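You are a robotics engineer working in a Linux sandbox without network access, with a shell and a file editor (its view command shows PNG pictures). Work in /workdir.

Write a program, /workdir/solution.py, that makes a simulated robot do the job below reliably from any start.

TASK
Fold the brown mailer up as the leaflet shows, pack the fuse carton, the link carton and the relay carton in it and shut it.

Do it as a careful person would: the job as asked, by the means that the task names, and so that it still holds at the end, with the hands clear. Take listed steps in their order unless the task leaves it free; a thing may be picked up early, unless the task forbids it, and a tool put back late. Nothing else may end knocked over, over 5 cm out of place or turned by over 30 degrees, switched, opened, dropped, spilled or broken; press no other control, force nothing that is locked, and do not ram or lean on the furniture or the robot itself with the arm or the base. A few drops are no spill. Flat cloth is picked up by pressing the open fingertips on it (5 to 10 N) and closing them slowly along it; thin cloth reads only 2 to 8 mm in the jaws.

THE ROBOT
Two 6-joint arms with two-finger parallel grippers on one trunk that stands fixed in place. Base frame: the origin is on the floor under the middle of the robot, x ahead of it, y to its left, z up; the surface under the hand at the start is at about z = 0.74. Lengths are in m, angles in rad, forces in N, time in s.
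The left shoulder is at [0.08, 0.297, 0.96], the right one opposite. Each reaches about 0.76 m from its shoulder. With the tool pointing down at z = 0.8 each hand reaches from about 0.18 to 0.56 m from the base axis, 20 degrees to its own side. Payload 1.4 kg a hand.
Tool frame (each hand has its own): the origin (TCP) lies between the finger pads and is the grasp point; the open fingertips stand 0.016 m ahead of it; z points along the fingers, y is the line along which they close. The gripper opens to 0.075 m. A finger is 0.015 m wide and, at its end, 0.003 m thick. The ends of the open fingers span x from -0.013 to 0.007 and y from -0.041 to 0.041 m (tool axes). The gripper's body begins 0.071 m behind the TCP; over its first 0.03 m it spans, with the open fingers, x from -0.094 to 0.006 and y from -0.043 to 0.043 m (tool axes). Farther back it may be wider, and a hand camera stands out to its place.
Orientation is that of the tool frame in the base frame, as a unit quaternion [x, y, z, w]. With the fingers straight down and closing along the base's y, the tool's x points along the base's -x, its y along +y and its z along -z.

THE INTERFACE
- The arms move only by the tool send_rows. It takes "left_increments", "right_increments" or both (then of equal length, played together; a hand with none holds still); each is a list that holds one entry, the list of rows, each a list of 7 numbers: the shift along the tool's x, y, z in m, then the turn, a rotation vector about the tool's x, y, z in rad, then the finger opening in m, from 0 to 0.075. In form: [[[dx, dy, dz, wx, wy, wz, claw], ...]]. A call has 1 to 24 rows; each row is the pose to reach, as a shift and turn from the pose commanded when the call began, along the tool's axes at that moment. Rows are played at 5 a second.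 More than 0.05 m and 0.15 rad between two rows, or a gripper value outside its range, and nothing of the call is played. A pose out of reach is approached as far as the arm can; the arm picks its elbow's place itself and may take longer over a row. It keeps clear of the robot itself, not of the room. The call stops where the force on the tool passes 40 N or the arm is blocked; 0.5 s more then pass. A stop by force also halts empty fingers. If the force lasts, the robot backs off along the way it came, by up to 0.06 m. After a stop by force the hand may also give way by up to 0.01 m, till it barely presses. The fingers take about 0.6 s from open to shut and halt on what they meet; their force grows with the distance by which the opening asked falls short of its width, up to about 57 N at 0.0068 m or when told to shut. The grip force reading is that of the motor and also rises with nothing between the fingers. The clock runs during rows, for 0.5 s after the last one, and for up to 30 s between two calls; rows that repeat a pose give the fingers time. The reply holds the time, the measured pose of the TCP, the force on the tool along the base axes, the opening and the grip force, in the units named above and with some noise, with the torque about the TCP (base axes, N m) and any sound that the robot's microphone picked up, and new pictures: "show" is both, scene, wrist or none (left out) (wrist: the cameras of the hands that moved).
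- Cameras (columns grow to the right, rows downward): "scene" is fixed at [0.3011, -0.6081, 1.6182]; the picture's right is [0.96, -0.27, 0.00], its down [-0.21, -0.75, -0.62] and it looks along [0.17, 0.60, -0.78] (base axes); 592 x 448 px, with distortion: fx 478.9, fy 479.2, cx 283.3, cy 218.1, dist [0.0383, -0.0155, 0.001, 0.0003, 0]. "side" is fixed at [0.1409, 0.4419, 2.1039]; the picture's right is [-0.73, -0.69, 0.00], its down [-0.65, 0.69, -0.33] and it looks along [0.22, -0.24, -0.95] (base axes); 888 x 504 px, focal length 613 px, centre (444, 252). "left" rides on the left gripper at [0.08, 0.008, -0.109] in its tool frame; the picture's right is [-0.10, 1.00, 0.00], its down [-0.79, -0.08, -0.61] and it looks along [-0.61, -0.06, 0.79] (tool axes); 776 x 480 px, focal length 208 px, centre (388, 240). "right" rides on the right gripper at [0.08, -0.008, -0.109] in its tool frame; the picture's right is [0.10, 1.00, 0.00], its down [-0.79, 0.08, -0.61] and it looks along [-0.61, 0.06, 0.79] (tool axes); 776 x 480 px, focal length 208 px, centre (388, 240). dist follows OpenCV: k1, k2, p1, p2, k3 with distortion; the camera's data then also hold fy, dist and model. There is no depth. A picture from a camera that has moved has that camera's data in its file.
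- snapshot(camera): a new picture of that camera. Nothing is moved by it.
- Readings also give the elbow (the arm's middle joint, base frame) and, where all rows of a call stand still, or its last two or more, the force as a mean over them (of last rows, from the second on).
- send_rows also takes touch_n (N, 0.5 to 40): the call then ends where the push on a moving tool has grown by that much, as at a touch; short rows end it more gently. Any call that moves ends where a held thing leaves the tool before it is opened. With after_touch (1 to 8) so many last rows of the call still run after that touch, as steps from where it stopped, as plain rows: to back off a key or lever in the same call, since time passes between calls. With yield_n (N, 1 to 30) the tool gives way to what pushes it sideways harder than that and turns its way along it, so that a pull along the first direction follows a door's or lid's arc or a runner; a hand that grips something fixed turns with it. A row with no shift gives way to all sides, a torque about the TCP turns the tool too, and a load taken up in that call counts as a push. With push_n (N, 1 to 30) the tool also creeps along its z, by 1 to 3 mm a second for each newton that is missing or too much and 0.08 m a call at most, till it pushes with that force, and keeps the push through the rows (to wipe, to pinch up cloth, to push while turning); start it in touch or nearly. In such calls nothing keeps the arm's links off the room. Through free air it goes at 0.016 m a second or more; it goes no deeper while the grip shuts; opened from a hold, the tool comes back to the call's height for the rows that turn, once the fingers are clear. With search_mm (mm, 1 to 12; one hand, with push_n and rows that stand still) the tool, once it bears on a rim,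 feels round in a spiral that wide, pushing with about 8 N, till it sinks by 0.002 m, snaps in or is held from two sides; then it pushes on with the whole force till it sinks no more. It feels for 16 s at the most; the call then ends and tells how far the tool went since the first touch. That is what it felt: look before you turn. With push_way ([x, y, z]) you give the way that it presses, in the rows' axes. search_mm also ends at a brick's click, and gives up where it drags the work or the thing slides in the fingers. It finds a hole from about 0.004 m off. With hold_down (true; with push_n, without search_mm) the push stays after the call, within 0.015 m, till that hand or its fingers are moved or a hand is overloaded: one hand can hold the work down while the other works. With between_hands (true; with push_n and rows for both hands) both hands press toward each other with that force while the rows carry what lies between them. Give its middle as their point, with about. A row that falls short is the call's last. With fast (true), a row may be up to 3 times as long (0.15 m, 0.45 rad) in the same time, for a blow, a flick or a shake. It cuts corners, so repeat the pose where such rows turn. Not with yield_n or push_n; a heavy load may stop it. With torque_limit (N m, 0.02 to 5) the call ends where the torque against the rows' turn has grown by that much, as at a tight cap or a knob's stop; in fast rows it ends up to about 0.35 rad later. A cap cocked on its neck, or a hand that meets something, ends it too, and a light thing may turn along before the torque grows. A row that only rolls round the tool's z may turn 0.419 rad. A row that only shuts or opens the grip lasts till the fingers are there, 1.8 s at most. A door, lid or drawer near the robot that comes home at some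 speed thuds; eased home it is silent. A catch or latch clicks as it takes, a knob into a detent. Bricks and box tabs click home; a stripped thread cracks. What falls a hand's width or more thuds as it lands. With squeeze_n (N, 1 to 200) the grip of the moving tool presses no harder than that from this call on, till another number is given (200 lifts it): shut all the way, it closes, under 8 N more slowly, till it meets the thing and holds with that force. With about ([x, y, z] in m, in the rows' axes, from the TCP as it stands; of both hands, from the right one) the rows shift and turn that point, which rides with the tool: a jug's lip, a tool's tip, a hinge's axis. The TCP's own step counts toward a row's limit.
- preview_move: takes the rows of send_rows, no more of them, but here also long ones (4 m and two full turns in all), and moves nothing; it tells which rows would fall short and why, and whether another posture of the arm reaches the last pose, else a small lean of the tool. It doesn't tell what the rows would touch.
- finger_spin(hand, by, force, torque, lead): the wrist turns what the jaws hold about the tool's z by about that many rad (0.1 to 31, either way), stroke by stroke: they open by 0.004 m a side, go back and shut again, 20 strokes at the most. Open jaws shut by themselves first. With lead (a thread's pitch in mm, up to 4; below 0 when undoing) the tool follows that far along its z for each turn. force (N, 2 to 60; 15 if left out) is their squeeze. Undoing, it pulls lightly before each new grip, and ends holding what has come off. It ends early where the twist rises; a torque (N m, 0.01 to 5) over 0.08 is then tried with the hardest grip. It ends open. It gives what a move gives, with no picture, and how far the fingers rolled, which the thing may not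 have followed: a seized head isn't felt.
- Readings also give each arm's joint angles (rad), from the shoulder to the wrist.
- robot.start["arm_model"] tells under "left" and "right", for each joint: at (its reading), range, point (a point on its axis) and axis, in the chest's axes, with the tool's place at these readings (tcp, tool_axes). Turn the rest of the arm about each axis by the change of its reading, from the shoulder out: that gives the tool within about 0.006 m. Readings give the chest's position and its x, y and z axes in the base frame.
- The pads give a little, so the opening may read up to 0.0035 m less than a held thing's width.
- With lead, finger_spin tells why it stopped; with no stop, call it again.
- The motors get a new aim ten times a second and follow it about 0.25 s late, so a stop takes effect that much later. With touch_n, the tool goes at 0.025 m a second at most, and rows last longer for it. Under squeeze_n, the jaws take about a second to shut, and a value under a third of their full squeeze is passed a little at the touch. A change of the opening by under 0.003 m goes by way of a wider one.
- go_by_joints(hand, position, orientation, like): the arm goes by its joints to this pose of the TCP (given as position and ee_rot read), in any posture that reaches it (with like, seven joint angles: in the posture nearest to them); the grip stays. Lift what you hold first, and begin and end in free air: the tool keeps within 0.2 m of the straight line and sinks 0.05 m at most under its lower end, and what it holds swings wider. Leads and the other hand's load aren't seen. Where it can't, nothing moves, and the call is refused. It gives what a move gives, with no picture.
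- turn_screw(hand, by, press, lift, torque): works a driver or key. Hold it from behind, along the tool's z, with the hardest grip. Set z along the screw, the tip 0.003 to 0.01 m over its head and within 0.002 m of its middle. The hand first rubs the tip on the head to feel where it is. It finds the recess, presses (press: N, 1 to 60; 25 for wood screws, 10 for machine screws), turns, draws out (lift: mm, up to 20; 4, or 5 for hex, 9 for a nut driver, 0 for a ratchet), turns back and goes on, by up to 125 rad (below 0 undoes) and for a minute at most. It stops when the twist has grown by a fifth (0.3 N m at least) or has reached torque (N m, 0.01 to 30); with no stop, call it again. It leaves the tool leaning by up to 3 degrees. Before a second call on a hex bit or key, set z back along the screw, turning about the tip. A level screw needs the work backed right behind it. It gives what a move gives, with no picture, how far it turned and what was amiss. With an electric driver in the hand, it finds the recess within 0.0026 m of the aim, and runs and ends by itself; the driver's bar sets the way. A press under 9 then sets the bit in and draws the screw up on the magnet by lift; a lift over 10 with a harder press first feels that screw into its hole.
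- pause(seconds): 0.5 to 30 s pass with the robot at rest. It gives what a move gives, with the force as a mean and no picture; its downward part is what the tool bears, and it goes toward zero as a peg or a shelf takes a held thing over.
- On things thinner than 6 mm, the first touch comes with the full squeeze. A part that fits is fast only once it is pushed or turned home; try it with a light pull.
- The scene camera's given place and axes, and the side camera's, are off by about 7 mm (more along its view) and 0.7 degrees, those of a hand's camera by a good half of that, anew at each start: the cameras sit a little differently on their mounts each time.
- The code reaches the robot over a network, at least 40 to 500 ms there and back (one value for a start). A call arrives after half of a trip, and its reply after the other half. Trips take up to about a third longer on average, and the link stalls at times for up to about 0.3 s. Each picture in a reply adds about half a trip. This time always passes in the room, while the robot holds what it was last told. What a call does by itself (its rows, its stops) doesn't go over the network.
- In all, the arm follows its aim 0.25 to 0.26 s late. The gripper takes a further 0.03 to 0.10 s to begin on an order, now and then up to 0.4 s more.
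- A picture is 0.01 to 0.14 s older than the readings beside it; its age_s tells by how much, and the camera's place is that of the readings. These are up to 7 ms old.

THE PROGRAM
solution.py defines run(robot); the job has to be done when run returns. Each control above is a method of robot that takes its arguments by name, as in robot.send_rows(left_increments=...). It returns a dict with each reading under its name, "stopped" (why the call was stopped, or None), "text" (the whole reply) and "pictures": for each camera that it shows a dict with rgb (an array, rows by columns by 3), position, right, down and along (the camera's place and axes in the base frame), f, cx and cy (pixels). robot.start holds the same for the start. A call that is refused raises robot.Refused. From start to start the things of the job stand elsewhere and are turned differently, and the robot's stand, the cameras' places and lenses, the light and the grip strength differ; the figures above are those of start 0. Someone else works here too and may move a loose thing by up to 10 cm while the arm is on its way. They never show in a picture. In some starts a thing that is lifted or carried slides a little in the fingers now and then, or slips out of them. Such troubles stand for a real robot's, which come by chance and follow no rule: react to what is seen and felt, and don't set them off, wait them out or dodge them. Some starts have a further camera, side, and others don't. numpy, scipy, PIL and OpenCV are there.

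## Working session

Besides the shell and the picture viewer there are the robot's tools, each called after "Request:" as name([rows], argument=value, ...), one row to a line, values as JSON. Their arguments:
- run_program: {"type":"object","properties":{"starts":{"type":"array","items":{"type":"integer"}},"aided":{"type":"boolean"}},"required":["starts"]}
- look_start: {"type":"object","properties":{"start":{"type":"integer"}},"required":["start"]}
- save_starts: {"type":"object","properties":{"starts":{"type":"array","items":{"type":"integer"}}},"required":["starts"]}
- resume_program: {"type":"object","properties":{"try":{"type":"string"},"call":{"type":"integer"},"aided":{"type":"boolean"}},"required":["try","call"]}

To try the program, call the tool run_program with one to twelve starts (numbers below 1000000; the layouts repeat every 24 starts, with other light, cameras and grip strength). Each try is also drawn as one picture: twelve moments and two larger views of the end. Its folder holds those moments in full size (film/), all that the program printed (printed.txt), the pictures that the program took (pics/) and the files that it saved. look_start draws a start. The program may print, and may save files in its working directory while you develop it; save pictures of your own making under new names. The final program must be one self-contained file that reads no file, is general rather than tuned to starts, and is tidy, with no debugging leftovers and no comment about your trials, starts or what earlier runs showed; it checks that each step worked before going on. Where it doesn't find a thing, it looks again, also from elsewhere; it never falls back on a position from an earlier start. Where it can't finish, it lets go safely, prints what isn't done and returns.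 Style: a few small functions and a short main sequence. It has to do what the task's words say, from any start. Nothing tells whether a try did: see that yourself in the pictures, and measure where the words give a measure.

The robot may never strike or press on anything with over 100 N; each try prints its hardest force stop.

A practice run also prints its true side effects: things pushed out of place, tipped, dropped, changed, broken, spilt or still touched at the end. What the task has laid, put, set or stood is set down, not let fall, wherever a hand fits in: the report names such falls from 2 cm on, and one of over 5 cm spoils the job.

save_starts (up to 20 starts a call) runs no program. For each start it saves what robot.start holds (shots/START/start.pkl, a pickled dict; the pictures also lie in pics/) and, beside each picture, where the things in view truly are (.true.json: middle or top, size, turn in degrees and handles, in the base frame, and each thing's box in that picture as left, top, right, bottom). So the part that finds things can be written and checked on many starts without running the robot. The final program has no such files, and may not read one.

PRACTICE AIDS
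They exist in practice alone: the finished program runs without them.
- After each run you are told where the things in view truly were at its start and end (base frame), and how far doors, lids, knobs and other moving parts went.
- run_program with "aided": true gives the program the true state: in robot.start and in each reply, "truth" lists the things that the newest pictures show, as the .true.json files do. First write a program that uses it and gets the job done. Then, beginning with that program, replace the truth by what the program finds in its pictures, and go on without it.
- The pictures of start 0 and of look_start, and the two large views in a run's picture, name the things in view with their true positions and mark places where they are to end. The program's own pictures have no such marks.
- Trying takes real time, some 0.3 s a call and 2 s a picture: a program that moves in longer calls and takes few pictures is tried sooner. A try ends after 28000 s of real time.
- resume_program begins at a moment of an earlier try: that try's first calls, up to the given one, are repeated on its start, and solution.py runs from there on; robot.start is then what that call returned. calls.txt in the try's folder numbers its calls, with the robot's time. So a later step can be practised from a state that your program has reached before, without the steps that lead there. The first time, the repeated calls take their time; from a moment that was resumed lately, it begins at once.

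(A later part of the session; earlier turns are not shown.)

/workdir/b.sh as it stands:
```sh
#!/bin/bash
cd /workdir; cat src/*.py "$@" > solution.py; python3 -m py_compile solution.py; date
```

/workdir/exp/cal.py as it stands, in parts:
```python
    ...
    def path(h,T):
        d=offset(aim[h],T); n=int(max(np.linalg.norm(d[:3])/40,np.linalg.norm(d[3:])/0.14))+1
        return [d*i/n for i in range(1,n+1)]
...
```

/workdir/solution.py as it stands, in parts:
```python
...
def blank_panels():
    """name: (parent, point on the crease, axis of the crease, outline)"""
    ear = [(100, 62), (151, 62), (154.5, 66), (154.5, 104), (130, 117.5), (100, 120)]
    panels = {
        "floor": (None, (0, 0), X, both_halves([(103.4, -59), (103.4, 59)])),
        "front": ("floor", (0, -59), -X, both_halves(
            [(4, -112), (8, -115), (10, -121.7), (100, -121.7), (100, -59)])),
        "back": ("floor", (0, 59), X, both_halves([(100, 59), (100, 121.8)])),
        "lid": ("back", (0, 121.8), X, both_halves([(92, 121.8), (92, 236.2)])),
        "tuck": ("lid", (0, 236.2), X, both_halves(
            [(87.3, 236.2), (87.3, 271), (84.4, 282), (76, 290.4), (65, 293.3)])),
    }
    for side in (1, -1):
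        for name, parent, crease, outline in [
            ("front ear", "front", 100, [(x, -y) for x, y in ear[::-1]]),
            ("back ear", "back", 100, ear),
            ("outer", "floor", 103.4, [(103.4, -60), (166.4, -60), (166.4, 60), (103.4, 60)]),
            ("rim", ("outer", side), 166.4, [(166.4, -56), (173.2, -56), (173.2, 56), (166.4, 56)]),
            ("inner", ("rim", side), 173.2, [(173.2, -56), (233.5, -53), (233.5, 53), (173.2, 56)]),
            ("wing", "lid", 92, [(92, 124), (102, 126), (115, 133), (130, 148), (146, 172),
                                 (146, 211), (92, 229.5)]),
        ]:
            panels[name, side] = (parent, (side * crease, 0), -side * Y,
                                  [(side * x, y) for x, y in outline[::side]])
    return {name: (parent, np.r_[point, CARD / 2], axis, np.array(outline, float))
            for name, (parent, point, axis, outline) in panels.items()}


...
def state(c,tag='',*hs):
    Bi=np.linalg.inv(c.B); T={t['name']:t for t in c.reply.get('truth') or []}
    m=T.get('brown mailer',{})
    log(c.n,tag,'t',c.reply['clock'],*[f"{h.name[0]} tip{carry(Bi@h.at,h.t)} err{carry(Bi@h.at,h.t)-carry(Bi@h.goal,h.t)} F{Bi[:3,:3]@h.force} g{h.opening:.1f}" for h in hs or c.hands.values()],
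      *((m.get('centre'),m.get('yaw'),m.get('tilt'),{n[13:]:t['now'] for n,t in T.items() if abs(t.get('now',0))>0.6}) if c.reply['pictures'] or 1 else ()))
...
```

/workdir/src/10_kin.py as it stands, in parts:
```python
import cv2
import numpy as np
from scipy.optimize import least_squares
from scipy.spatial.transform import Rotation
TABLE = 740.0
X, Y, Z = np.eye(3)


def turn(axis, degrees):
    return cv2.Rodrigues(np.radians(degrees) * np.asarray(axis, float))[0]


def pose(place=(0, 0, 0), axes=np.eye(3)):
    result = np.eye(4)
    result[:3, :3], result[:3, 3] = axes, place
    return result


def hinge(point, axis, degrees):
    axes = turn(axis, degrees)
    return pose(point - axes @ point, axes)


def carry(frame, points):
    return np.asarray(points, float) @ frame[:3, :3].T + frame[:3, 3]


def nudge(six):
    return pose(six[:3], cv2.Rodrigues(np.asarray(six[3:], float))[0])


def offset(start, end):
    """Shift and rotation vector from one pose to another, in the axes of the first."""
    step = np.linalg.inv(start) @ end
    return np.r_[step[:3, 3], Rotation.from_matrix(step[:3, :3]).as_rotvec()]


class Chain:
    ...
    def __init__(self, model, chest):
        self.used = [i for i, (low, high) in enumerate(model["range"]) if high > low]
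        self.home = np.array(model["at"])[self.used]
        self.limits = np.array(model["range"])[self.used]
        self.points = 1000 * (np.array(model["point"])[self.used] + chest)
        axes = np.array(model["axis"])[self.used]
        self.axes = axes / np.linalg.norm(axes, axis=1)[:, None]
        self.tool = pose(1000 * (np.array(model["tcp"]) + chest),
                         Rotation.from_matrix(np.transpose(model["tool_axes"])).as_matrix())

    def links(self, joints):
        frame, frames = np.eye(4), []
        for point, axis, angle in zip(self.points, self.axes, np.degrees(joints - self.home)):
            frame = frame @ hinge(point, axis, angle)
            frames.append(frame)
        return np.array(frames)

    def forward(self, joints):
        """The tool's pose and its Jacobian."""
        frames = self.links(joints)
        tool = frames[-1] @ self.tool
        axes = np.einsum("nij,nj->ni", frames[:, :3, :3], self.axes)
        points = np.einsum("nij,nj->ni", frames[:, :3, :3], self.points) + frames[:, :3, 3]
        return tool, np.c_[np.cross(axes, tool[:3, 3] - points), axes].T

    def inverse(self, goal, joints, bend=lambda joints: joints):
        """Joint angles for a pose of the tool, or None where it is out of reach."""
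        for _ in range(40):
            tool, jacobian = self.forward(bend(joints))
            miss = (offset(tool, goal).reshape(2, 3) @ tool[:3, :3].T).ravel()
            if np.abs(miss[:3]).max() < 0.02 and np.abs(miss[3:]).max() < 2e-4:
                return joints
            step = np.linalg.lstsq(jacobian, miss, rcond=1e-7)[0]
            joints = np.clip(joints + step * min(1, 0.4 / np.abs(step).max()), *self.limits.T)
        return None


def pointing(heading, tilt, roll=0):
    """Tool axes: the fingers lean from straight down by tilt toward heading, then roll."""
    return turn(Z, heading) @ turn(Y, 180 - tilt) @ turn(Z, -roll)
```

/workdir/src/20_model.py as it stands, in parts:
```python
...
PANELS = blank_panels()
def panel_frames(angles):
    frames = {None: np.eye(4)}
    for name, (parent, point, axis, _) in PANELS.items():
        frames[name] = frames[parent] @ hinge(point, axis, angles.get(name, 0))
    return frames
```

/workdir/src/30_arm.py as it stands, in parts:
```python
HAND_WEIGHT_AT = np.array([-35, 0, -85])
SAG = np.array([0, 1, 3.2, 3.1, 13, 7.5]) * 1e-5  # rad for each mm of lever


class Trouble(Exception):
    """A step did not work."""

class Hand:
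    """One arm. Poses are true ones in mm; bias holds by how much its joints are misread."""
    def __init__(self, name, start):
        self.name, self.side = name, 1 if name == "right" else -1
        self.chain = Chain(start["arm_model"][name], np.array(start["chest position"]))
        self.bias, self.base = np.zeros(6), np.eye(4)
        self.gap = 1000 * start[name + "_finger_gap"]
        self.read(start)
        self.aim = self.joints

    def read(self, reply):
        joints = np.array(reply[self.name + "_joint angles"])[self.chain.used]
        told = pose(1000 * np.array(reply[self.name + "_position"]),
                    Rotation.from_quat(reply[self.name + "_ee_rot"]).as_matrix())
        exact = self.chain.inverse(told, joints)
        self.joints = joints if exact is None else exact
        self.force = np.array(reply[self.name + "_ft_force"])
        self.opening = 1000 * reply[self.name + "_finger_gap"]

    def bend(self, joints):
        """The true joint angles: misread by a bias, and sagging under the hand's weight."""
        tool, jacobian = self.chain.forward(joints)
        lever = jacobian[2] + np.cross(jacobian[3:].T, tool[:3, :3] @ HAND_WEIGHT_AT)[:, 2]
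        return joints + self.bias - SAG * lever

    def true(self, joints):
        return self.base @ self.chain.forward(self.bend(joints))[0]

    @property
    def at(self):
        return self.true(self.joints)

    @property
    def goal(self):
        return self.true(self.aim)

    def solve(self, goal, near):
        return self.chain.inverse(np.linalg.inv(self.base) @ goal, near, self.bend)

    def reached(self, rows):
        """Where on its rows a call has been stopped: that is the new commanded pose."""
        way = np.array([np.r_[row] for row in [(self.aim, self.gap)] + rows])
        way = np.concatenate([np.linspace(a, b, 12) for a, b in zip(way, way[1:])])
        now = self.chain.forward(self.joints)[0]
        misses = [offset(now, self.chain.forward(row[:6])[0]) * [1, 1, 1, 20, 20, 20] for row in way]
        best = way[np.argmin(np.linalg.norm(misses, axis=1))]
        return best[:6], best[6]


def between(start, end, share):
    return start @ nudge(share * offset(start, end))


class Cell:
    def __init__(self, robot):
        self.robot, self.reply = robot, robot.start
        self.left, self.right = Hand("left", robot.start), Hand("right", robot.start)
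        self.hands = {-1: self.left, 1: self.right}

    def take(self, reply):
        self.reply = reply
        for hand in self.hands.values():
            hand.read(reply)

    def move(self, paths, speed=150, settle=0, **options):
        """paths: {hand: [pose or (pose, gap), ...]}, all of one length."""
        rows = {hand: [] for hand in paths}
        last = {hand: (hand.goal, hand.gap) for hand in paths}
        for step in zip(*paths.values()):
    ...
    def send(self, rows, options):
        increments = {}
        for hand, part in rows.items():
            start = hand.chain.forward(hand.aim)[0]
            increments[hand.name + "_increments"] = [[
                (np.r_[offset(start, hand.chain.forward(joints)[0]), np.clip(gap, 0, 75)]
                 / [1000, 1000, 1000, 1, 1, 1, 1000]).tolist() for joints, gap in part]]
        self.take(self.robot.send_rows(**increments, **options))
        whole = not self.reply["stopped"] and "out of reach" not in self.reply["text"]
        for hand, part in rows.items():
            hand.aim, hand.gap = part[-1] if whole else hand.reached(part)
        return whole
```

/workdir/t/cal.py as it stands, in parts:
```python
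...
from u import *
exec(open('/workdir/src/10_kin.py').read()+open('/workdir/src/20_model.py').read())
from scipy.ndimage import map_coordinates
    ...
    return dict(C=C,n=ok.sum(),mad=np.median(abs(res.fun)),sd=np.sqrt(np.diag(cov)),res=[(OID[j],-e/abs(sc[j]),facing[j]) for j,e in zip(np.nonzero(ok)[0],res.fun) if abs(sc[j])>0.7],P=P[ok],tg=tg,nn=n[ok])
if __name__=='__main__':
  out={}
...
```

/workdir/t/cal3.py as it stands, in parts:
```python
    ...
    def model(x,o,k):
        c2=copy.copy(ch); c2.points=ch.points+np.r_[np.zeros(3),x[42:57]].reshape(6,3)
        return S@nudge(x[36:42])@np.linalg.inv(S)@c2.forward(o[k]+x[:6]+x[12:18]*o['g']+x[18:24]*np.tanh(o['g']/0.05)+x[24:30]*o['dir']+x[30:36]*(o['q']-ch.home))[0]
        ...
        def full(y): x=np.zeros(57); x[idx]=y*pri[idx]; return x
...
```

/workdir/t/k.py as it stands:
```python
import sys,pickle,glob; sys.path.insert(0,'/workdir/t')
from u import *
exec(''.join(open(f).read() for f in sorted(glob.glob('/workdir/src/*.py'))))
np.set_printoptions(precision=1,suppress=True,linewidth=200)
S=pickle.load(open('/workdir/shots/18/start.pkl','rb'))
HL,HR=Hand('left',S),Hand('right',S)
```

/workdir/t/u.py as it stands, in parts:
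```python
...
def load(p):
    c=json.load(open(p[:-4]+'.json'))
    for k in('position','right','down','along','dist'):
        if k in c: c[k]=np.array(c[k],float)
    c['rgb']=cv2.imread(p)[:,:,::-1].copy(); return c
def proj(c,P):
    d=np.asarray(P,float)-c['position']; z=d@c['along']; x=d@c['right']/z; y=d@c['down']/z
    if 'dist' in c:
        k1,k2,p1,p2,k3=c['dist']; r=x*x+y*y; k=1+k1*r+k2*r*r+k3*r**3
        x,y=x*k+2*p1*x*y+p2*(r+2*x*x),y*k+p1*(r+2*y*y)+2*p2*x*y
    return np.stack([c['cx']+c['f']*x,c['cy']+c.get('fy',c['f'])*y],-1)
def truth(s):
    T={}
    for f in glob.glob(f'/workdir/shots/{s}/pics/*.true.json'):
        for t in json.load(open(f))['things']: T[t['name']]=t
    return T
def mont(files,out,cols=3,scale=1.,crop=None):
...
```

View /workdir/v/a.jpg

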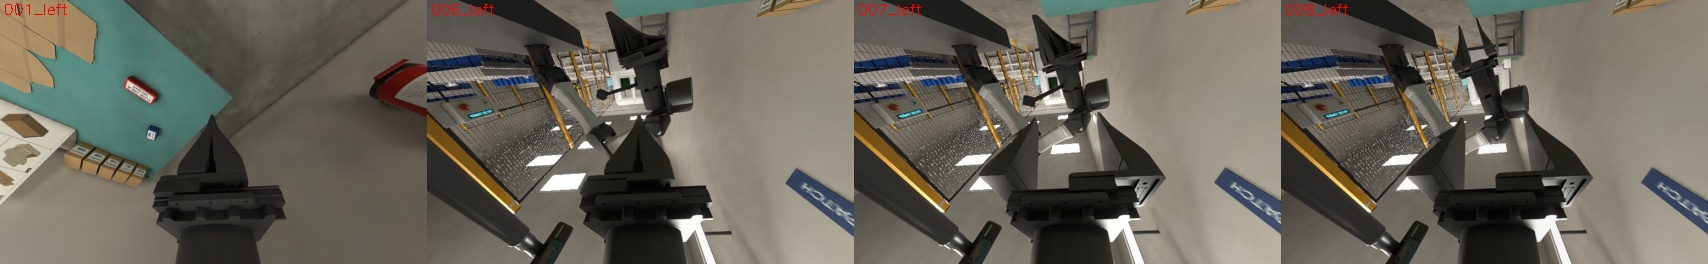

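```bash
cd /workdir && cat > t/geo.py <<'E'
# convex piece model of the robot (dev only)
from scipy.spatial import ConvexHull
import itertools
def box(x,y,z): return np.array(list(itertools.product(x,y,z)),float)
def cyl(a,b,r,n=10):
    a,b=np.array(a,float),np.array(b,float); d=(b-a)/np.linalg.norm(b-a); u=np.cross(d,X if abs(d[0])<.8 else Y); u/=np.linalg.norm(u); v=np.cross(d,u)
    t=np.arange(n)*2*np.pi/n; ring=r*(np.cos(t)[:,None]*u+np.sin(t)[:,None]*v); return np.r_[a+ring,b+ring]
def hand_parts(gap,side):
    P={}
    for s in(1,-1):
        sec=lambda x0,th,z:box((x0,7),(s*gap/2,s*(gap/2+th)),(z,))
        P['f%+d'%s]=np.r_[sec(-6,3,16),sec(-48,19,-35)]
        P['F%+d'%s]=np.r_[sec(-48,19,-35),sec(-90,27,-55),sec(-92,35,-72)]
    P['body']=box((-94,6),(-45,45),(-71,-92)); P['motor']=cyl((-44,0,-92),(-44,0,-198),30)
    P['cam']=box((66,102),(-8*side-18,-8*side+18),(-138,-102)); P['rod']=cyl((-20,0,-132),(80,-8*side,-125),7,6)
    return P
def arm_parts(h,q,gap):
    qq=h.bend(q); F=h.base@h.chain.links(qq); T=F[-1]@h.chain.tool
    P={k:carry(T,v) for k,v in hand_parts(gap,h.side).items()}
    p=np.array([carry(f,a) for f,a in zip(F,h.chain.points)]); ax=np.array([f[:3,:3]@a for f,a in zip(F,h.chain.axes)])
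    w=carry(T,(-44,0,-166)); out=-ax[4]
    P['m5']=cyl(w+30*out,w+88*out,31); P['l4']=np.r_[cyl(p[3]-35*ax[3],p[3]+35*ax[3],32),cyl(w+30*out,w+60*out,31)]
    P['fore']=cyl(p[2],p[3],36)
    return P
def card_parts(B,angles):
    F=panel_frames(angles); P={}
    for n,(_,_,_,o) in PANELS.items(): P[n if isinstance(n,str) else '%s%+d'%n]=carry(B@F[n],np.r_[np.c_[o,0*o[:,0]],np.c_[o,0*o[:,0]+3]])
    return P
def wire(im,prj,P,col,s=1):
    for v in P.values():
        H=ConvexHull(v); uv=prj(v)*s
        for i,(sx,nb) in enumerate(zip(H.simplices,H.neighbors)):
            for k in range(3):
                if nb[k]>i and H.equations[i,:3]@H.equations[nb[k],:3]<.99:
                    a,b=np.delete(sx,k); cv2.line(im,tuple((uv[a]*16).astype(int)),tuple((uv[b]*16).astype(int)),col,1,cv2.LINE_AA,4)
E
python3 - <<'E'
exec(open('t/k.py').read()); exec(open('t/geo.py').read())
CAL=pickle.load(open('t/CAL.pkl','rb')); REC=pickle.load(open('runs/017_start18/rec.pkl','rb'))
for h in(HL,HR): h.bias,h.base,h.eye=[CAL[18,h.name][k] for k in('bias','base','M')]
ims=[]
for r in REC:
    if 'scene' in r['pics']:
        print(r['n'],list(r['pics']))
        for cam in('scene','left'):
            if cam not in r['pics']: continue
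            c=dict(r['pics'][cam]); c.update({k:np.array(c[k],float) for k in('position','right','down','along')}); c['position']=c['position']*1000
            if cam=='left':
                C=r['at']['left']@HL.eye; c.update(position=C[:3,3],right=C[:3,0],down=C[:3,1],along=C[:3,2])
            im=cv2.resize((255*(c['rgb'][...,::-1]/255.)**.6).astype(np.uint8),None,fx=3,fy=3,interpolation=cv2.INTER_CUBIC)
            for h in(HL,HR)[cam=='left':]: wire(im,lambda v:proj(c,v)+1/3,arm_parts(h,r['q'][h.name],1000*r['r'][h.name+'_finger_gap']),(0,255,0),3)
            ims.append(im[100:1000,0:1100] if cam=='scene' else im[300:1200,600:1700])
mont(ims[:2],'v/a.jpg',2,.85)
E
```

```text
13 ['scene', 'right']
28 ['scene', 'right']
```

View /workdir/v/a.jpg

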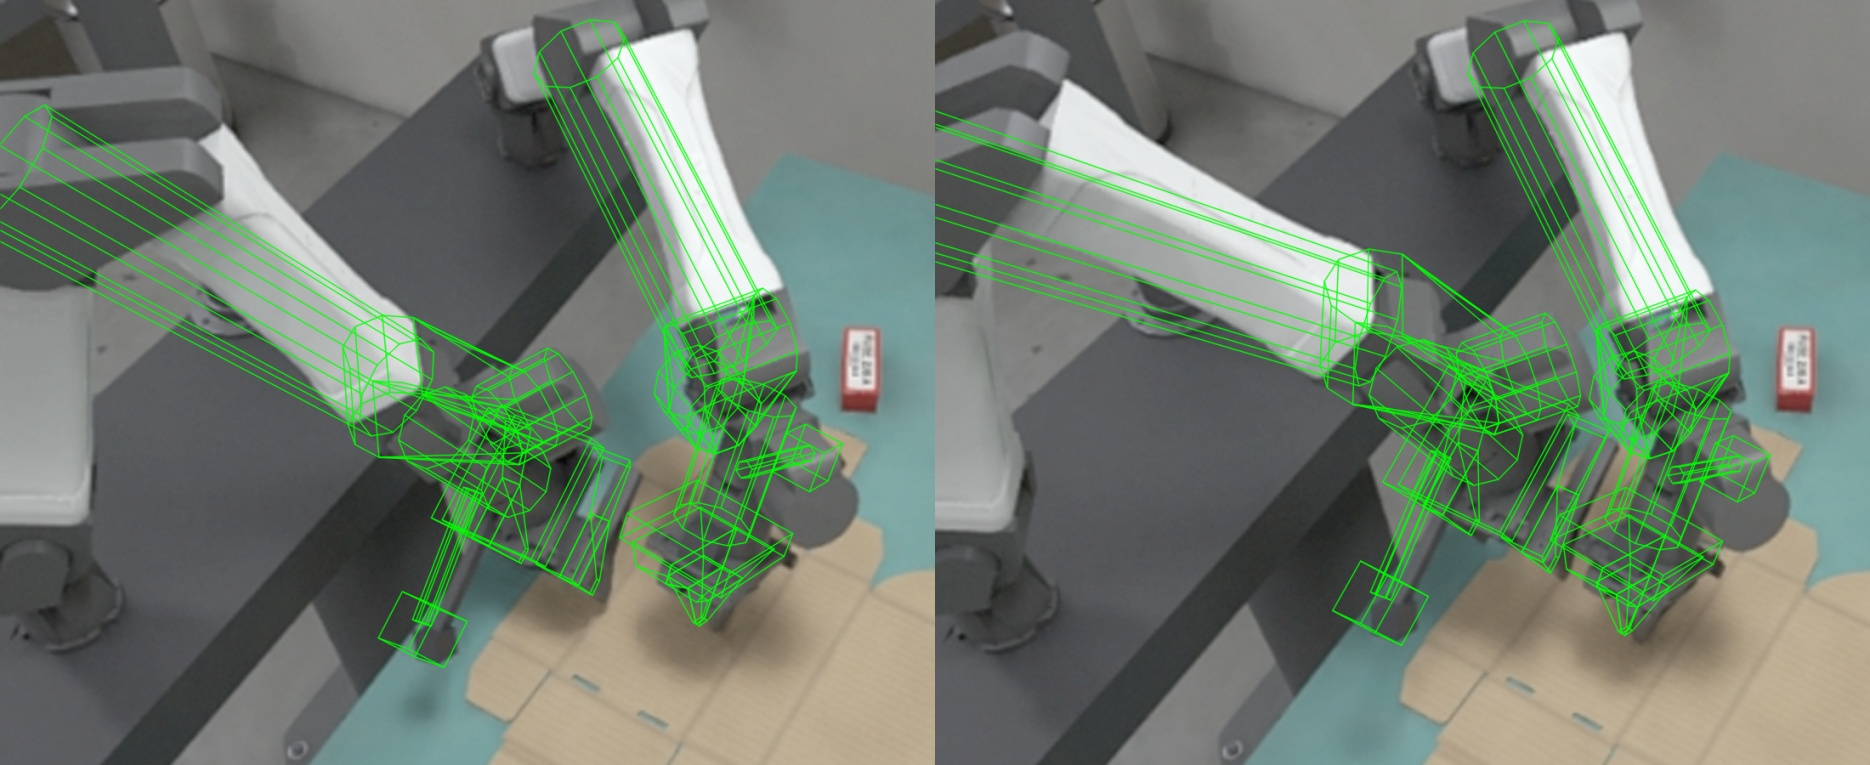

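```bash
cd /workdir && sed -i 's/out=-ax\[4\]/out=ax[4]*np.sign(ax[4]@(p[4]-w))/' t/geo.py && python3 - <<'E'
exec(open('t/k.py').read())
D=[]
for f in sorted(glob.glob('runs/0*/rec.pkl')):
    for r in pickle.load(open(f,'rb')):
        if 'aim' not in r or r['r']['stopped'] or 'out of reach' in r['r']['text']: break
        h=HR; J=h.chain.forward(r['q']['right'])[1]; tau=J.T@np.r_[np.array(r['r']['right_ft_force'])/1000,r['r']['right_moment']]
        D.append((r['q']['right']-r['aim']['right'],tau))
D=np.array(D); print(len(D))
np.set_printoptions(precision=2)
for j in range(6):
    x,y=D[:,0,j],D[:,1,j]; k=x@y/(x@x); o=np.argsort(x)[np.linspace(0,len(x)-1,12).astype(int)]
    print(j,round(k,1),'res',np.std(y-k*x).round(2),x[o]*1000,y[o])
print(HL.chain.axes,HL.chain.points)
E
```

```text
72
0 -1.2 res 0.57 [-110.59  -62.18  -43.53  -19.36   -7.73   -1.81    0.15    2.52    5.6    94.27  139.57  168.23] [ 3.08  0.54  0.18  0.72  0.32 -0.23 -0.4  -0.34 -0.16 -0.23  0.31 -0.  ]
1 -7.7 res 3.2 [-356.3   -52.51  -14.1    -2.55    0.39   21.12   29.62   40.91   83.61   95.47  127.83  238.77] [-0.76  0.46 -7.08 -1.91 -7.87 -5.98 -6.78 -4.86 -0.42 -0.28 -0.49 -4.23]
2 0.8 res 1.25 [-424.2  -215.39 -121.71  -79.99  -48.89  -14.31   -1.96    5.88   12.71  226.49  476.02  789.95] [-1.39 -2.86  0.03 -2.05  0.59 -1.37 -0.16 -2.49 -2.09 -0.56 -0.38  0.08]
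3 0.2 res 0.48 [-1303.89  -788.52  -274.88  -164.08   -25.71    -0.1     25.28   109.99   140.14   194.36   291.36   513.94] [ 0.11 -0.07 -0.23 -0.15  1.04 -0.23  0.59  0.51  0.96 -0.17  0.75  1.17]
4 0.8 res 0.19 [-287.2  -224.74 -137.48  -82.19  -50.81  -21.99   -8.88   -7.63   -4.53    0.96    7.23  203.7 ] [-0.18 -0.13 -0.23 -0.16 -0.22 -0.1  -0.33 -0.06 -0.33 -0.09  0.08 -0.01]
5 -0.0 res 0.07 [-1300.93 -1267.78   -89.82   -36.3    -19.42    -4.21     0.15     3.25     3.73     5.86    12.42   151.85] [ 0.04  0.05  0.08  0.13  0.18 -0.09  0.01  0.02  0.16  0.07 -0.01  0.06]
[[ 0.    0.   -1.  ]
 [-0.56  0.83  0.  ]
 [-0.56  0.83  0.  ]
 [-0.56  0.83  0.  ]
 [ 0.83  0.56  0.01]
 [ 0.   -0.01  1.  ]] [[  59.9  299.9  919.2]
 [  76.5  311.1  960.1]
 [  95.   323.6 1223.2]
 [ 302.7  463.9 1251.6]
 [ 335.7  486.2 1177.8]
 [ 303.   464.5 1142.3]]
```

```bash
cd /workdir && python3 - <<'E'
exec(open('t/k.py').read())
D=[]
for f in sorted(glob.glob('runs/0*/rec.pkl')):
    RR=pickle.load(open(f,'rb'))
    for r,n in zip(RR,RR[1:]):
        if 'aim' not in r or r['r']['stopped'] or 'out of reach' in r['r']['text']: break
        h=HR; J=h.chain.forward(r['q']['right'])[1]; tau=J.T@np.r_[np.array(r['r']['right_ft_force'])/1000,r['r']['right_moment']]
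        D.append((r['q']['right']-n['aim']['right'],tau))
D=np.array(D); print(len(D))
np.set_printoptions(precision=2)
for j in range(6):
    x,y=D[:,0,j],D[:,1,j]; k=x@y/(x@x); o=np.argsort(x)[np.linspace(0,len(x)-1,12).astype(int)]
    print(j,round(k,1),'res',np.std(y-k*x).round(2),(x[o]*1000).round(),y[o])
E
```

```text
70
0 142.3 res 0.41 [-4. -2. -1. -1.  0.  1.  2.  2.  3.  3.  4. 12.] [-1.53 -0.76 -0.32 -0.32 -0.    0.2   0.51  0.35  0.34 -0.11  0.54  3.08]
1 330.9 res 0.85 [-23. -21. -19. -18. -16. -13.  -3.  -1.  -0.   1.   2.   9.] [-6.75 -6.7  -6.46 -6.   -5.51 -4.23 -0.42 -0.   -0.59 -0.49 -0.06  0.28]
2 199.6 res 1.17 [-11.  -7.  -6.  -5.  -3.  -2.  -1.   0.   1.   2.   4.  10.] [-2.65 -2.09 -1.79 -1.37 -1.84 -0.16  0.08 -0.64 -1.46  0.25  0.03  1.9 ]
3 24.9 res 0.29 [-7. -5. -3. -1.  0.  2. 17. 25. 28. 34. 39. 80.] [ 0.09 -0.19  0.15  0.02 -0.04 -0.11  0.73  1.09  1.12  1.05  1.05  1.67]
4 14.1 res 0.15 [-58. -14.  -9.  -8.  -7.  -5.  -4.  -1.   0.   3.   5.  13.] [-0.94 -0.35  0.15 -0.01 -0.06 -0.25  0.18 -0.22  0.18 -0.17  0.12  0.27]
5 7.7 res 0.05 [-9. -4.  0.  2.  3.  4.  5.  7.  8. 10. 12. 23.] [-0.07 -0.03  0.08  0.03 -0.04  0.05  0.1  -0.02  0.04  0.11  0.16  0.17]
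```

```bash
cd /workdir
python3 - <<'E'
s=open('/workdir/src/30_arm.py').read()
i=s.index('    @property\n    def at')
s=s[:i]+'''    @property
    def at(self):
        return self.true(self.joints)

    @property
    def step(self):
        return Step(self.true(self.plan), self.gap, self.push)

    def solve(self, goal, near):
        joints = self.chain.inverse(np.linalg.inv(self.base) @ goal, near, self.bend)
        if joints is None:
            raise Trouble(f"the {self.name} hand cannot reach {goal[:3, 3].round()} {goal[:3,2].round(2)}")
        return joints

    def order(self, joints, push):
        """The pose to command so that the soft joints press with this force."""
        torques = self.chain.forward(joints)[1][:3].T @ push / 1000
        return self.chain.forward(np.clip(joints + torques / STIFFNESS, *self.chain.limits.T))[0]


class Cell:
    def __init__(self, robot):
        self.robot, self.reply = robot, robot.start
        self.left, self.right = Hand("left", robot.start), Hand("right", robot.start)
        self.hands = {-1: self.left, 1: self.right}

    def take(self, reply):
        self.reply = reply
        for hand in self.hands.values():
            hand.read(reply)

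    def move(self, hand, steps, speed=100, settle=0, **options):
        """Go through the steps on straight lines."""
        rows, last, joints = [], hand.step, hand.plan
        for step in steps:
            way = offset(last.pose, step.pose)
            count = 1 + int(max(norm(way[:3]) / (0.2 * speed), norm(way[3:]) / 0.12,
                                norm(step.push - last.push) / 6))
            for share in np.arange(1, count + 1) / count:
                joints = hand.solve(last.pose @ nudge(share * way), joints)
                rows.append((joints, last.gap + share * (step.gap - last.gap),
                             last.push + share * (step.push - last.push)))
            last = step
        return self.play(hand, rows + rows[-1:] * settle, options)

    def swing(self, hand, step, **options):
        """Go to a pose through free air, all joints turning evenly."""
        way = hand.solve(step.pose, hand.chain.guess(step.pose)) - hand.plan
        poses = [hand.true(hand.plan + share * way) for share in np.linspace(0, 1, 9)]
        spans = norm(np.reshape([offset(*pair) for pair in zip(poses, poses[1:])], (-1, 2, 3)), axis=2)
        count = 1 + int((8 * spans / [40, 0.13]).max())
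        return self.play(hand, [(hand.plan + way * (i + 1) / count, step.gap, 0 * Z) for i in range(count)], options)

    def play(self, hand, rows, options):
        for first in range(0, len(rows), 24):
            part, start = rows[first:first + 24], hand.order(hand.plan, hand.push)
            increments = [(np.r_[offset(start, hand.order(joints, push)), np.clip(gap, 0, 75)]
                           / [1000, 1000, 1000, 1, 1, 1, 1000]).tolist() for joints, gap, push in part]
            self.take(self.robot.send_rows(**{hand.name + "_increments": [increments]}, **options))
            if self.reply["stopped"] or "out of reach" in self.reply["text"]:
                hand.plan, hand.push = hand.joints, 0 * Z
                raise Trouble(f"the {hand.name} hand was stopped")
            hand.plan, hand.gap, hand.push = part[-1]
'''
s=s.replace("self.aim = self.joints","self.plan, self.push = self.joints, 0 * Z")
s=s.replace('''for each mm of lever
''','''for each mm of lever
STIFFNESS = np.array([240, 240, 220, 22, 15, 10])  # N m for each rad

Step = namedtuple("Step", "pose gap push", defaults=(0, 0 * Z))
''')
open('/workdir/src/30_arm.py','w').write(s)
s=open('/workdir/src/10_kin.py').read()
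s=s.replace("import cv2\nimport numpy as np\n","from collections import namedtuple\n\nimport cv2\nimport numpy as np\nfrom numpy.linalg import inv, norm\n")
s=s.replace('''        self.limits = np.array(model["range"])[self.used]
''','''        self.limits = np.array(model["range"])[self.used] + [0.01, -0.01]
''')
s=s.replace('''    def inverse(self''','''    def guess(self, goal):
        """The start posture, swung round toward a pose."""
        now, then = [np.arctan2(*(carry(p, WRIST) - self.points[0])[1::-1]) for p in (self.tool, goal)]
        return np.r_[self.home[0] + self.axes[0, 2] * (then - now), self.home[1:5], 0]

    def inverse(self''')
s=s.replace("X, Y, Z = np.eye(3)\n","X, Y, Z = np.eye(3)\nWRIST = np.array([-44, 0, -166])\n")
open('/workdir/src/10_kin.py','w').write(s)
E
cat > t/fake.py <<'E'
# local mujoco stand-in for the robot and the blank (dev only)
import sys,pickle,os,mujoco,traceback; sys.path.insert(0,'/workdir/t')
from u import *
os.makedirs('/tmp/fake',exist_ok=True); os.chdir('/tmp/fake')
exec(compile(open('/workdir/solution.py').read(),'/workdir/solution.py','exec')); exec(open('/workdir/t/geo.py').read())
SAG=SAG*0; EL=np.radians(float(os.environ.get('EL',19)))
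f3=lambda v:' '.join('%.6g'%x for x in np.ravel(v))
LONG={'front':'front wall','back':'back wall','lid':'lid','tuck':'tuck flap','outer':'outer wall','rim':'wall top','inner':'inner wall','wing':'lid wing','front ear':'front ear','back ear':'back ear'}
sn=lambda n:n if isinstance(n,str) else n[0]+'LR'[n[1]>0]
class FakeRobot:
    Refused=RuntimeError; fake=True
    def __init__(s,n,B=None):
        s.start=pickle.load(open(f'/workdir/shots/{n}/start.pkl','rb')); T=truth(n); t=T['brown mailer']
        s.B=B if B is not None else pose([t['centre'][0]*1000,t['centre'][1]*1000,740],turn(Z,t['yaw']))
        s.H={h:Hand(h,s.start) for h in('left','right')}; A=[];W=[];ACT=[];EQ=[]; s.V={}
        def geom(name,v,at): A.append(f'<mesh name="{name}" vertex="{f3(v/1000)}"/>'); s.V[name]=v; return f'<geom name="{name}" type="mesh" mesh="{name}" {at}/>'
        for k,(hn,h) in enumerate(s.H.items()):
            ch=h.chain; P=arm_parts(h,ch.home,0); c=hn[0].upper(); at=f'contype="{2<<k}" conaffinity="{1+(4>>k)}" friction="0.45" mass="0"'
            own={2:['fore'],3:['m5','l4'],5:['body','motor','cam','rod']}
            for j in range(6):
                kp=STIFFNESS[j]; W.append(f'<body gravcomp="1"><inertial pos="{f3(ch.points[j]/1000)}" mass="0.4" diaginertia="1e-3 1e-3 1e-3"/><joint name="{c}{j}" pos="{f3(ch.points[j]/1000)}" axis="{f3(ch.axes[j])}" damping="{kp*.05}" frictionloss="{.3 if j<3 else .04}"/>'+''.join(geom(c+p,P[p],at) for p in own.get(j,[])))
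                ACT.append(f'<position joint="{c}{j}" kp="{kp}"/>')
            for g in(1,-1):
                pad=carry(ch.tool,box((-7,6),(-g*.15,g*1),(15.5,-14)))
                W.append(f'<body gravcomp="1"><inertial pos="{f3(ch.tool[:3,3]/1000)}" mass="0.1" diaginertia="1e-4 1e-4 1e-4"/><joint name="{c}g{g}" type="slide" axis="{f3(g*ch.tool[:3,1])}" damping="400" armature="1"/>'+geom(c+'f%+d'%g,P['f%+d'%g],at)+geom(c+'F%+d'%g,P['F%+d'%g],at)+geom(c+'p%+d'%g,pad,at.replace('0.45','1'))+'</body>')
            ACT.append(f'<position joint="{c}g1" kp="33000" forcerange="-114 114"/>'); EQ.append(f'<joint joint1="{c}g1" joint2="{c}g-1" solref="0.004 1" solimp="0.99 0.999 0.001"/>'); W.append('</body>'*6)
        def panel(n):
            par,pt,ax,o=PANELS[n]; v=carry(s.B,np.r_[np.c_[o,0*o[:,0]],np.c_[o,0*o[:,0]+3]]); ln=np.ptp(o@ax[:2])
            j='<freejoint name="box"/>' if par is None else f'<joint name="{sn(n)}" pos="{f3(carry(s.B,pt)/1000)}" axis="{f3(s.B[:3,:3]@ax)}" stiffness="{ln*.0015}" damping="{ln*4e-5}" armature="3e-5" range="-30 {95 if n[0] in("rim","inner") else 175}"/>'
            return f'<body name="{sn(n)}">{j}'+geom(sn(n),v,'density="160" friction="0.4" contype="1" conaffinity="7"')+''.join(panel(k) for k in PANELS if PANELS[k][0]==n)+'</body>'
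        W.append(panel('floor'))
        W.append(geom('table',box((270,950),(-650,650),(700,740)),'friction="0.5" contype="1" conaffinity="7"')+geom('beam',box((-80,150),(-400,400),(830,895)),'contype="1" conaffinity="7"'))
        s.m=m=mujoco.MjModel.from_xml_string(f'<mujoco><option timestep="0.001" integrator="implicitfast" cone="elliptic" impratio="10"><flag multiccd="enable"/></option><default><geom solref="0.003 1" solimp="0.98 0.999 0.0005"/></default><asset>{"".join(A)}</asset><worldbody>{"".join(W)}</worldbody><equality>{"".join(EQ)}</equality><actuator>{"".join(ACT)}</actuator></mujoco>')
        s.d=d=mujoco.MjData(m); s.names=[n for n in PANELS if n!='floor']; s.adr=np.array([m.joint(sn(n)).qposadr[0] for n in s.names])
        d.qpos[[6,7,14,15]]=.0375; d.ctrl[[6,13]]=.0375; s.frames=[]; s.con={}; s.sim(.1); s.start=dict(s.start,**s.reply())
    def sim(s,t,to=None):
        m,d=s.m,s.d; c0=d.ctrl.copy(); n=int(t/.005); f=np.zeros(6)
        for i in range(n):
            if to is not None: d.ctrl[:]=c0+(to-c0)*(i+1)/n
            mujoco.mj_step(m,d,5); q=d.qpos[s.adr]; m.qpos_spring[s.adr]=np.clip(m.qpos_spring[s.adr],q-EL,q+EL)
            if i%10==9:
                now={}
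                for k in np.nonzero(m.geom_contype[d.contact.geom].max(1)>1)[0]:
                    mujoco.mj_contactForce(m,d,k,f); key='/'.join(sorted(m.geom(g).name for g in d.contact.geom[k])); now[key]=now.get(key,0)+f[0]
                for k,v in now.items(): s.con[k]=max(s.con.get(k,0),v)
    def reply(s):
        d=s.d; r=dict(clock=round(d.time,1),pictures={},stopped=None,text='',con=' '.join(f'{k}:{v:.0f}' for k,v in s.con.items() if v>.1)); s.con={}
        if not r['con']: del r['con']
        for k,(hn,h) in enumerate(s.H.items()):
            q=h.chain.home+d.qpos[8*k:8*k+6]; T,Jc=h.chain.forward(q); J=np.zeros(7); J[h.chain.used]=q
            w=-np.linalg.solve(Jc.T,d.actuator_force[7*k:7*k+6])
            r.update({hn+'_joint angles':J,hn+'_position':T[:3,3]/1000,hn+'_ee_rot':Rotation.from_matrix(T[:3,:3]).as_quat(),hn+'_finger_gap':2*d.qpos[8*k+6],hn+'_ft_force':w[:3]*1000})
        b=d.body('floor'); s.now=F=pose(b.xpos*1000,b.xmat.reshape(3,3))@s.B
        r['truth']=[dict(name='brown mailer',centre=(carry(F,(0,0,1.5))/1000).round(3).tolist(),yaw=round(np.degrees(np.arctan2(F[1,0],F[0,0]))),tilt=round(np.degrees(np.arccos(min(1,F[2,2])))))]
        r['truth']+=[dict(name='brown mailer '+(LONG[n] if isinstance(n,str) else ('left ','right ')[n[1]>0]+LONG[n[0]]),now=round(float(np.degrees(d.qpos[a])),1)) for n,a in zip(s.names,s.adr)]
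        return r
    def send_rows(s,**k):
        c0=s.d.ctrl.copy(); rows={i:k[hn+'_increments'][0] for i,hn in enumerate(s.H) if hn+'_increments' in k}
        for n in range(len(next(iter(rows.values())))):
            to=s.d.ctrl.copy()
            for i,rr in rows.items():
                ch=list(s.H.values())[i].chain; T=ch.forward(ch.home+c0[7*i:7*i+6])[0]@nudge(np.array(rr[n][:6])*[1000,1000,1000,1,1,1])
                w=offset(ch.forward(ch.home+to[7*i:7*i+6])[0],T); assert norm(w[:3])<50 and norm(w[3:])<.15,w
                to[7*i:7*i+6]=ch.inverse(T,ch.home+to[7*i:7*i+6])-ch.home; to[7*i+6]=rr[n][6]/2 if rr[n][6]>0 else -.002
                if 'squeeze_n' in k: s.m.actuator_forcerange[7*i+6]=np.array([-2,2])*min(57,k['squeeze_n'])
            s.sim(.2,to)
        s.sim(.4); s.frames.append({n:carry(pose(1000*s.d.xpos[b],s.d.xmat[b].reshape(3,3)),v) for n,v in s.V.items() for b in[s.m.geom(n).bodyid[0]]}); return s.reply()
    def pause(s,**k): s.sim(.3); return s.reply()
    def snapshot(s,**k): return s.reply()
    def set(s,angles):
        for n,a in angles.items(): i=s.adr[s.names.index(n)]; s.d.qpos[i]=s.m.qpos_spring[i]=np.radians(a)
if __name__=='__main__':
    a=[float(x) for x in sys.argv[2:]]
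    R=FakeRobot(int(sys.argv[1]),pose([a[0],a[1],740],turn(Z,a[2])) if a else None)
    try: run(R); print('dry run ok')
    except Exception: print(''.join(traceback.format_exc().splitlines(True)[3:]).replace('  File "/workdir/solution.py", ','').replace('~','').replace('^',''))
    pickle.dump((R.B,R.frames),open('frames.pkl','wb'))
E
cat > t/fv.py <<'E'
# fv.py frames views : draw frames of the last fake run
exec(open('/workdir/t/k.py').read()); exec(open('/workdir/t/geo.py').read())
B,FR=pickle.load(open('/tmp/fake/frames.pkl','rb'))
def draw(P,az,el,W=480,H=400,sc=1.):
    Rm=turn(X,90+el)@turn(Z,-az); im=np.full((H,W,3),235,np.uint8); zb=np.full((H,W),1e9); yy,xx=np.mgrid[:H,:W]
    for n,v in P.items():
        v=(carry(inv(B),v)-[0,30,85])@Rm.T*sc+[W/2,H/2,0]; Hh=ConvexHull(v)
        col=np.array((150,160,90) if n=='table' else (200,120,100) if n[0]=='L' else (110,110,200) if n[0]=='R' else (110,165,215))
        if n=='beam': continue
        for sx,e in zip(Hh.simplices,Hh.equations):
            if e[2]>-1e-3: continue
            mk=np.zeros((H,W),np.uint8); cv2.fillConvexPoly(mk,(v[sx,:2]*16).astype(np.int32),1,8,4); i=np.nonzero(mk)
            z=np.clip(-(e[0]*i[1]+e[1]*i[0]+e[3])/e[2],v[sx,2].min(),v[sx,2].max()); ok=z<zb[i]; i=(i[0][ok],i[1][ok]); zb[i]=z[ok]; im[i]=col*(.62+.38*e[:3]@[-.5,-.7,-.5])
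    im[cv2.Laplacian(zb.clip(0,1e4),cv2.CV_64F)>5]=30
    return im
ims=[]
views=[tuple(map(float,v.split(':'))) for v in (sys.argv[2] if len(sys.argv)>2 else '15:25').split(',')]
for k in map(int,sys.argv[1].split(',')):
    for v in views: im=draw(FR[k-1 if k>0 else k],*v); cv2.putText(im,str(k),(5,20),0,.7,(0,0,255),2); ims.append(im)
mont(ims,'/workdir/v/f.jpg',min(len(ims),4))
E
cat > exp/dev.py <<'E'

import pickle
np.set_printoptions(precision=1,suppress=True,linewidth=200)
LOG=open('log.txt','w'); REC=[]
def log(*a): print(*a,file=LOG,flush=True)
STD={'stops so far','stopped','text','clock','pictures','truth','chest position','chest axes'}
SHORT={'front wall':'front','back wall':'back','lid':'lid','tuck flap':'tuck'}
for _s,_n in((1,'right '),(-1,'left ')):
    for _a,_b in(('outer','outer wall'),('rim','wall top'),('inner','inner wall'),('wing','lid wing'),('front ear',)*2,('back ear',)*2): SHORT[_n+_b]=(_a,_s)
def setup(robot,s):
    if 'arm_model' not in robot.start: robot.start['arm_model']=pickle.load(open(f'/workdir/shots/{s}/start.pkl','rb'))['arm_model']
    c=Cell(robot); CAL=pickle.load(open('/workdir/t/CAL.pkl','rb')); c.fake=type(robot).__name__=='FakeRobot'
    if not c.fake:
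        for h in c.hands.values(): h.bias,h.base,h.eye=[CAL[s,h.name][k] for k in('bias','base','M')]
    c.B=robot.B if c.fake else CAL[s]; take=c.take; c.n=0; c.A={}; c.A0={}; c.M=None; c.M0=None
    def t(r):
        take(r); c.n+=1
        x={k:v for k,v in r.items() if k not in STD and not k.startswith(('left_','right_')) and 'allow' not in k}
        if x or r['stopped']: log('  #',c.n,x.get('con') or x or r['stopped'])
        for t in r.get('truth') or []:
            if 'now' in t and t['name'][13:] in SHORT: c.A[SHORT[t['name'][13:]]]=t['now']
            if t['name']=='brown mailer': c.M=(*[round(1000*v) for v in t['centre'][:2]],t['yaw'],t['tilt'])
        REC.append(dict(n=c.n,at={h.name:h.at for h in c.hands.values()},r={k:v for k,v in r.items() if k!='pictures'},q={h.name:h.joints for h in c.hands.values()},pics=r['pictures'],A=dict(c.A),M=c.M))
    c.take=t
    return c
def tip(p,R,t=(0,0,16)): return pose(np.asarray(p,float)-R@t,R)
def state(c,tag='',*hs):
    Bi=inv(c.B); ch={(n if isinstance(n,str) else n[0]+'LR'[n[1]>0]):a for n,a in c.A.items() if abs(a-c.A0.get(n,0))>.9}
    c.A0.update({n:a for n,a in c.A.items() if abs(a-c.A0.get(n,0))>.9})
    log(c.n,tag,*[f"{h.name[0]} err{carry(Bi@h.at,16*Z)-carry(Bi@h.step.pose,16*Z)} F{(Bi[:3,:3]@h.force).round().astype(int)} g{h.opening:.1f}" for h in hs],c.M if c.M!=c.M0 else '',' '.join(f'{k}={v}' for k,v in ch.items())); c.M0=c.M
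def done(): pickle.dump(REC,open('rec.pkl','wb'))
E
cat > exp/e.py <<'E'

def span(c,hand,name,along,axes,angle,inside=6):
    """one hand: one fingertip behind the crease, the other at the free edge"""
    _,point,axis,_=PANELS[name]; out=np.cross(Z,axis); s=np.sign(axes[:,1]@out); B=c.B
    p=point+along*np.abs(axis)+1.5*Z
    st=lambda d,z,a,g,f=0:Step(B@tip(p-d*out+z*Z,turn(axis,a)@axes,(6,-s*g/2,16)),g,-f*Z)
    w=np.ptp(PANELS[name][3]@out[:2])
    c.swing(hand,st(inside,50,-3,w+12)); c.move(hand,[st(inside,6,-3,w+12)])
    c.move(hand,[st(inside,0,-3,w+12),st(inside,0,-3,w+12,18)],speed=15,settle=1); state(c,'down',hand)
    c.move(hand,[st(inside-3,0,-3,w+2,18)],settle=3); state(c,'shut',hand)
    for a in np.linspace(0,angle,4)[1:]:
        c.move(hand,[st(inside-3,0,a,w+2,18)],speed=40,settle=1,show='wrist'); state(c,a,hand)
    c.move(hand,[st(inside-3,0,a-15,w+2,18),st(inside-3,0,a-15,w+12,10)],speed=40,settle=2,show='wrist'); state(c,'rel',hand)
    return st,w
def run(robot):
  c=setup(robot,23); L,R=c.left,c.right; B=c.B
  try:
    c.swing(L,Step(B@tip([-170,-60,70],pointing(0,45)),74))
    st,w=span(c,R,'front',45,pointing(178,20),24)
    for a in(25,25,20):
        g=2+w*np.cos(np.radians(c.A['front']))
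        c.move(R,[st(2,0,0,min(75,g+12),12)],settle=1); state(c,'open',R)
        c.move(R,[st(2,0,0,g-3,18)],settle=3,show='wrist'); state(c,'shut',R)
        c.move(R,[st(2,0,a,g-3,18)],speed=40,settle=1,show='wrist'); state(c,a,R)
        c.move(R,[st(2,0,a-15,g-3,18),st(2,0,a-15,g+6,18)],speed=40,settle=2,show='wrist'); state(c,'rel',R)
    g=R.gap
    c.move(R,[st(2,0,0,g,18)])
    while g>0:
        gs=np.clip(g-np.array([4,8,12,16]),0,75); g=gs[-1]
        c.move(R,[st(2,0,0,x,18) for x in gs],settle=2,show='wrist'); state(c,g,R)
    for a in(0,15,30):
        P=lambda a,g:Step(B@hinge(PANELS['front'][1],-X,a)@tip([45,-59,15],pointing(178,20)),g)
        c.move(R,[P(a,0)],speed=40,settle=2,show='wrist'); state(c,a,R)
        c.move(R,[P(a-22,0),P(a-22,50)],speed=40,settle=3,show='both'); state(c,'rel',R)
        c.move(R,[P(a-22,0)],settle=2)
    c.move(R,[P(a-22,50)],settle=2)
    c.take(robot.pause(seconds=30)); state(c,'wait')
  finally: done()
E
./b.sh exp/dev.py exp/e.py && time python3 t/fake.py 23; cat /tmp/fake/log.txt
```

```text
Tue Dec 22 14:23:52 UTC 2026
dry run ok
  # 4 Rf+1/table:20
4 down r err[0.3 0.1 1.1] F[ 1  3 20] g74.5 (429, 7, -96, 0) 
  # 5 Rf+1/table:20 Rf-1/floor:15
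5 shut r err[ 0.  -2.2  0.6] F[ 0 -2 20] g64.9  
  # 6 Rf-1/floor:21
6 8.0 r err[ 0.3 -1.6  0.6] F[ 0 -3 20] g64.4  
  # 7 Rf-1/floor:20
7 16.0 r err[ 0.2 -1.1  1. ] F[ 0 -3 20] g64.2  
  # 8 Rf-1/floor:23
8 24.0 r err[ 0.2 -0.6  1.3] F[ 0 -2 20] g64.1  
  # 9 Rf-1/floor:22
9 rel r err[ 0.2 -0.7  0.8] F[ 0 -2 12] g74.5  
  # 10 Rf-1/floor:14
10 open r err[0.3 0.3 0.1] F[ 0 -1 13] g74.9  
  # 11 Rf-1/floor:21 Rp+1/front:12 Rf-1/front:7 Rf+1/front:10
11 shut r err[ 0.2 -2.1  0.3] F[ 0 -4 20] g62.6  
  # 12 Rf+1/front:10 Rf-1/floor:23 Rf-1/front:6
12 25 r err[ 0.1 -0.9  1.4] F[ 0 -2 20] g61.1 (430, 7, -96, 0) front=6.2
  # 13 Rf-1/floor:24
13 rel r err[ 0.3 -0.9  0.7] F[ 0 -3 20] g70.3  
  # 14 Rf-1/floor:20
14 open r err[ 0.3 -0.9  0.3] F[ 0 -2 13] g74.8  
  # 15 Rf-1/floor:18 Rp+1/front:12 Rf-1/front:13
15 shut r err[ 0.2 -2.2  0.4] F[ 0 -3 20] g62.2  
  # 16 Rp+1/front:9 Rf-1/floor:23 Rf-1/front:12
16 25 r err[ 0.2 -1.4  1.4] F[ 0 -3 20] g61.1  front=31.9
  # 17 Rp+1/front:5 Rf-1/floor:24
17 rel r err[ 0.2 -1.2  0.7] F[ 0 -3 20] g69.9  front=12.4
  # 18 Rf-1/floor:20 Rf-1/front:14
18 open r err[ 0.2 -0.9  0.4] F[ 0 -2 13] g74.9  
  # 19 Rf-1/floor:7 Rf-1/front:21 Rf+1/front:2 Rp+1/front:11
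19 shut r err[ 0.1 -1.8  0.4] F[ 0 -3 20] g61.1 (431, 7, -96, 0) 
  # 20 Rp+1/front:9 Rf-1/front:20 Rf-1/floor:22
20 20 r err[ 0.1 -1.2  1.2] F[ 0 -3 20] g60.3  front=33.0
  # 21 Rp+1/front:6 Rf-1/floor:19 Rf-1/front:15
21 rel r err[ 0.  -1.   0.5] F[ 0 -3 19] g68.9 (431, 6, -96, 0) front=13.1
  # 22 Rf-1/floor:15 Rf-1/front:20
  # 23 Rf-1/front:27 Rf-1/floor:5 Rp+1/front:21 Rf+1/front:4
23 53.23735185155233 r err[-0.7 -7.   2.5] F[ 1 -6 25] g55.0  front=16.4
  # 24 Rf+1/front:8 Rp+1/front:42 Rf-1/front:52
24 37.23735185155233 r err[ -1.6 -19.2   9.4] F[  4 -12  39] g41.2 (432, 6, -96, 0) front=23.8
  # 25 Rf+1/front:14 Rp+1/front:55 Rf-1/front:74
25 21.237351851552333 r err[ -2.6 -27.8  15.2] F[  5 -15  49] g33.5 (433, 6, -97, 0) front=29.7
  # 26 Rf+1/front:14 Rp+1/front:57 Rf-1/front:85
26 5.237351851552333 r err[ -3.8 -35.1  18.1] F[  6 -17  52] g30.7 (434, 6, -97, 0) front=32.0
  # 27 Rf+1/front:14 Rp+1/front:58 Rf-1/front:95
27 0.0 r err[ -4.7 -37.7  19.1] F[  6 -17  54] g28.9 (435, 6, -97, 0) 
  # 28 Rf+1/front:13 Rp+1/front:56 Rf-1/front:78
28 0 r err[-11.7 -32.2  19.2] F[  3 -14  32] g18.3 (438, 4, -98, 0) front=40.5
  # 29 Rf+1/front:14 Rp+1/front:55 Rf-1/front:84
29 rel r err[-0.  -0.2 -0.1] F[0 0 0] g50.0 (482, 7, -97, 0) front=21.0
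  # 30 Rf-1/front:60 Rf+1/front:12 Rp+1/front:45
  # 31 Rf+1/front:15 Rp+1/front:45 Rf-1/front:86
31 15 r err[-0.6 -0.2  0.9] F[0 0 1] g-4.0 (495, 6, -99, 2) front=11.3 back=-2.5
  # 32 Rf+1/front:1 Rf-1/front:1
32 rel r err[-0.3  0.4  0.4] F[0 0 0] g50.0 (495, 6, -99, 0) front=18.4 back=-0.2
  # 33 Rf-1/front:2 Rf+1/front:1
  # 34 Rf+1/front:1 Rf-1/front:1
34 30 r err[-0.5 -1.1  1.4] F[ 0 -1  1] g-4.0 (495, 6, -99, 2) front=10.8 back=-2.8
  # 35 Rf+1/front:1 Rf-1/front:3
35 rel r err[-0.5 -0.1  1. ] F[0 0 1] g50.0 (495, 6, -99, 1) front=12.1
  # 36 Rf-1/front:2 Rf+1/front:1
  # 37 Rf-1/front:2
  # 38 Rf-1/front:1
38 wait (496, 6, -99, 1) 
real	0m8.840s
user	0m8.975s
sys	0m0.032s
```

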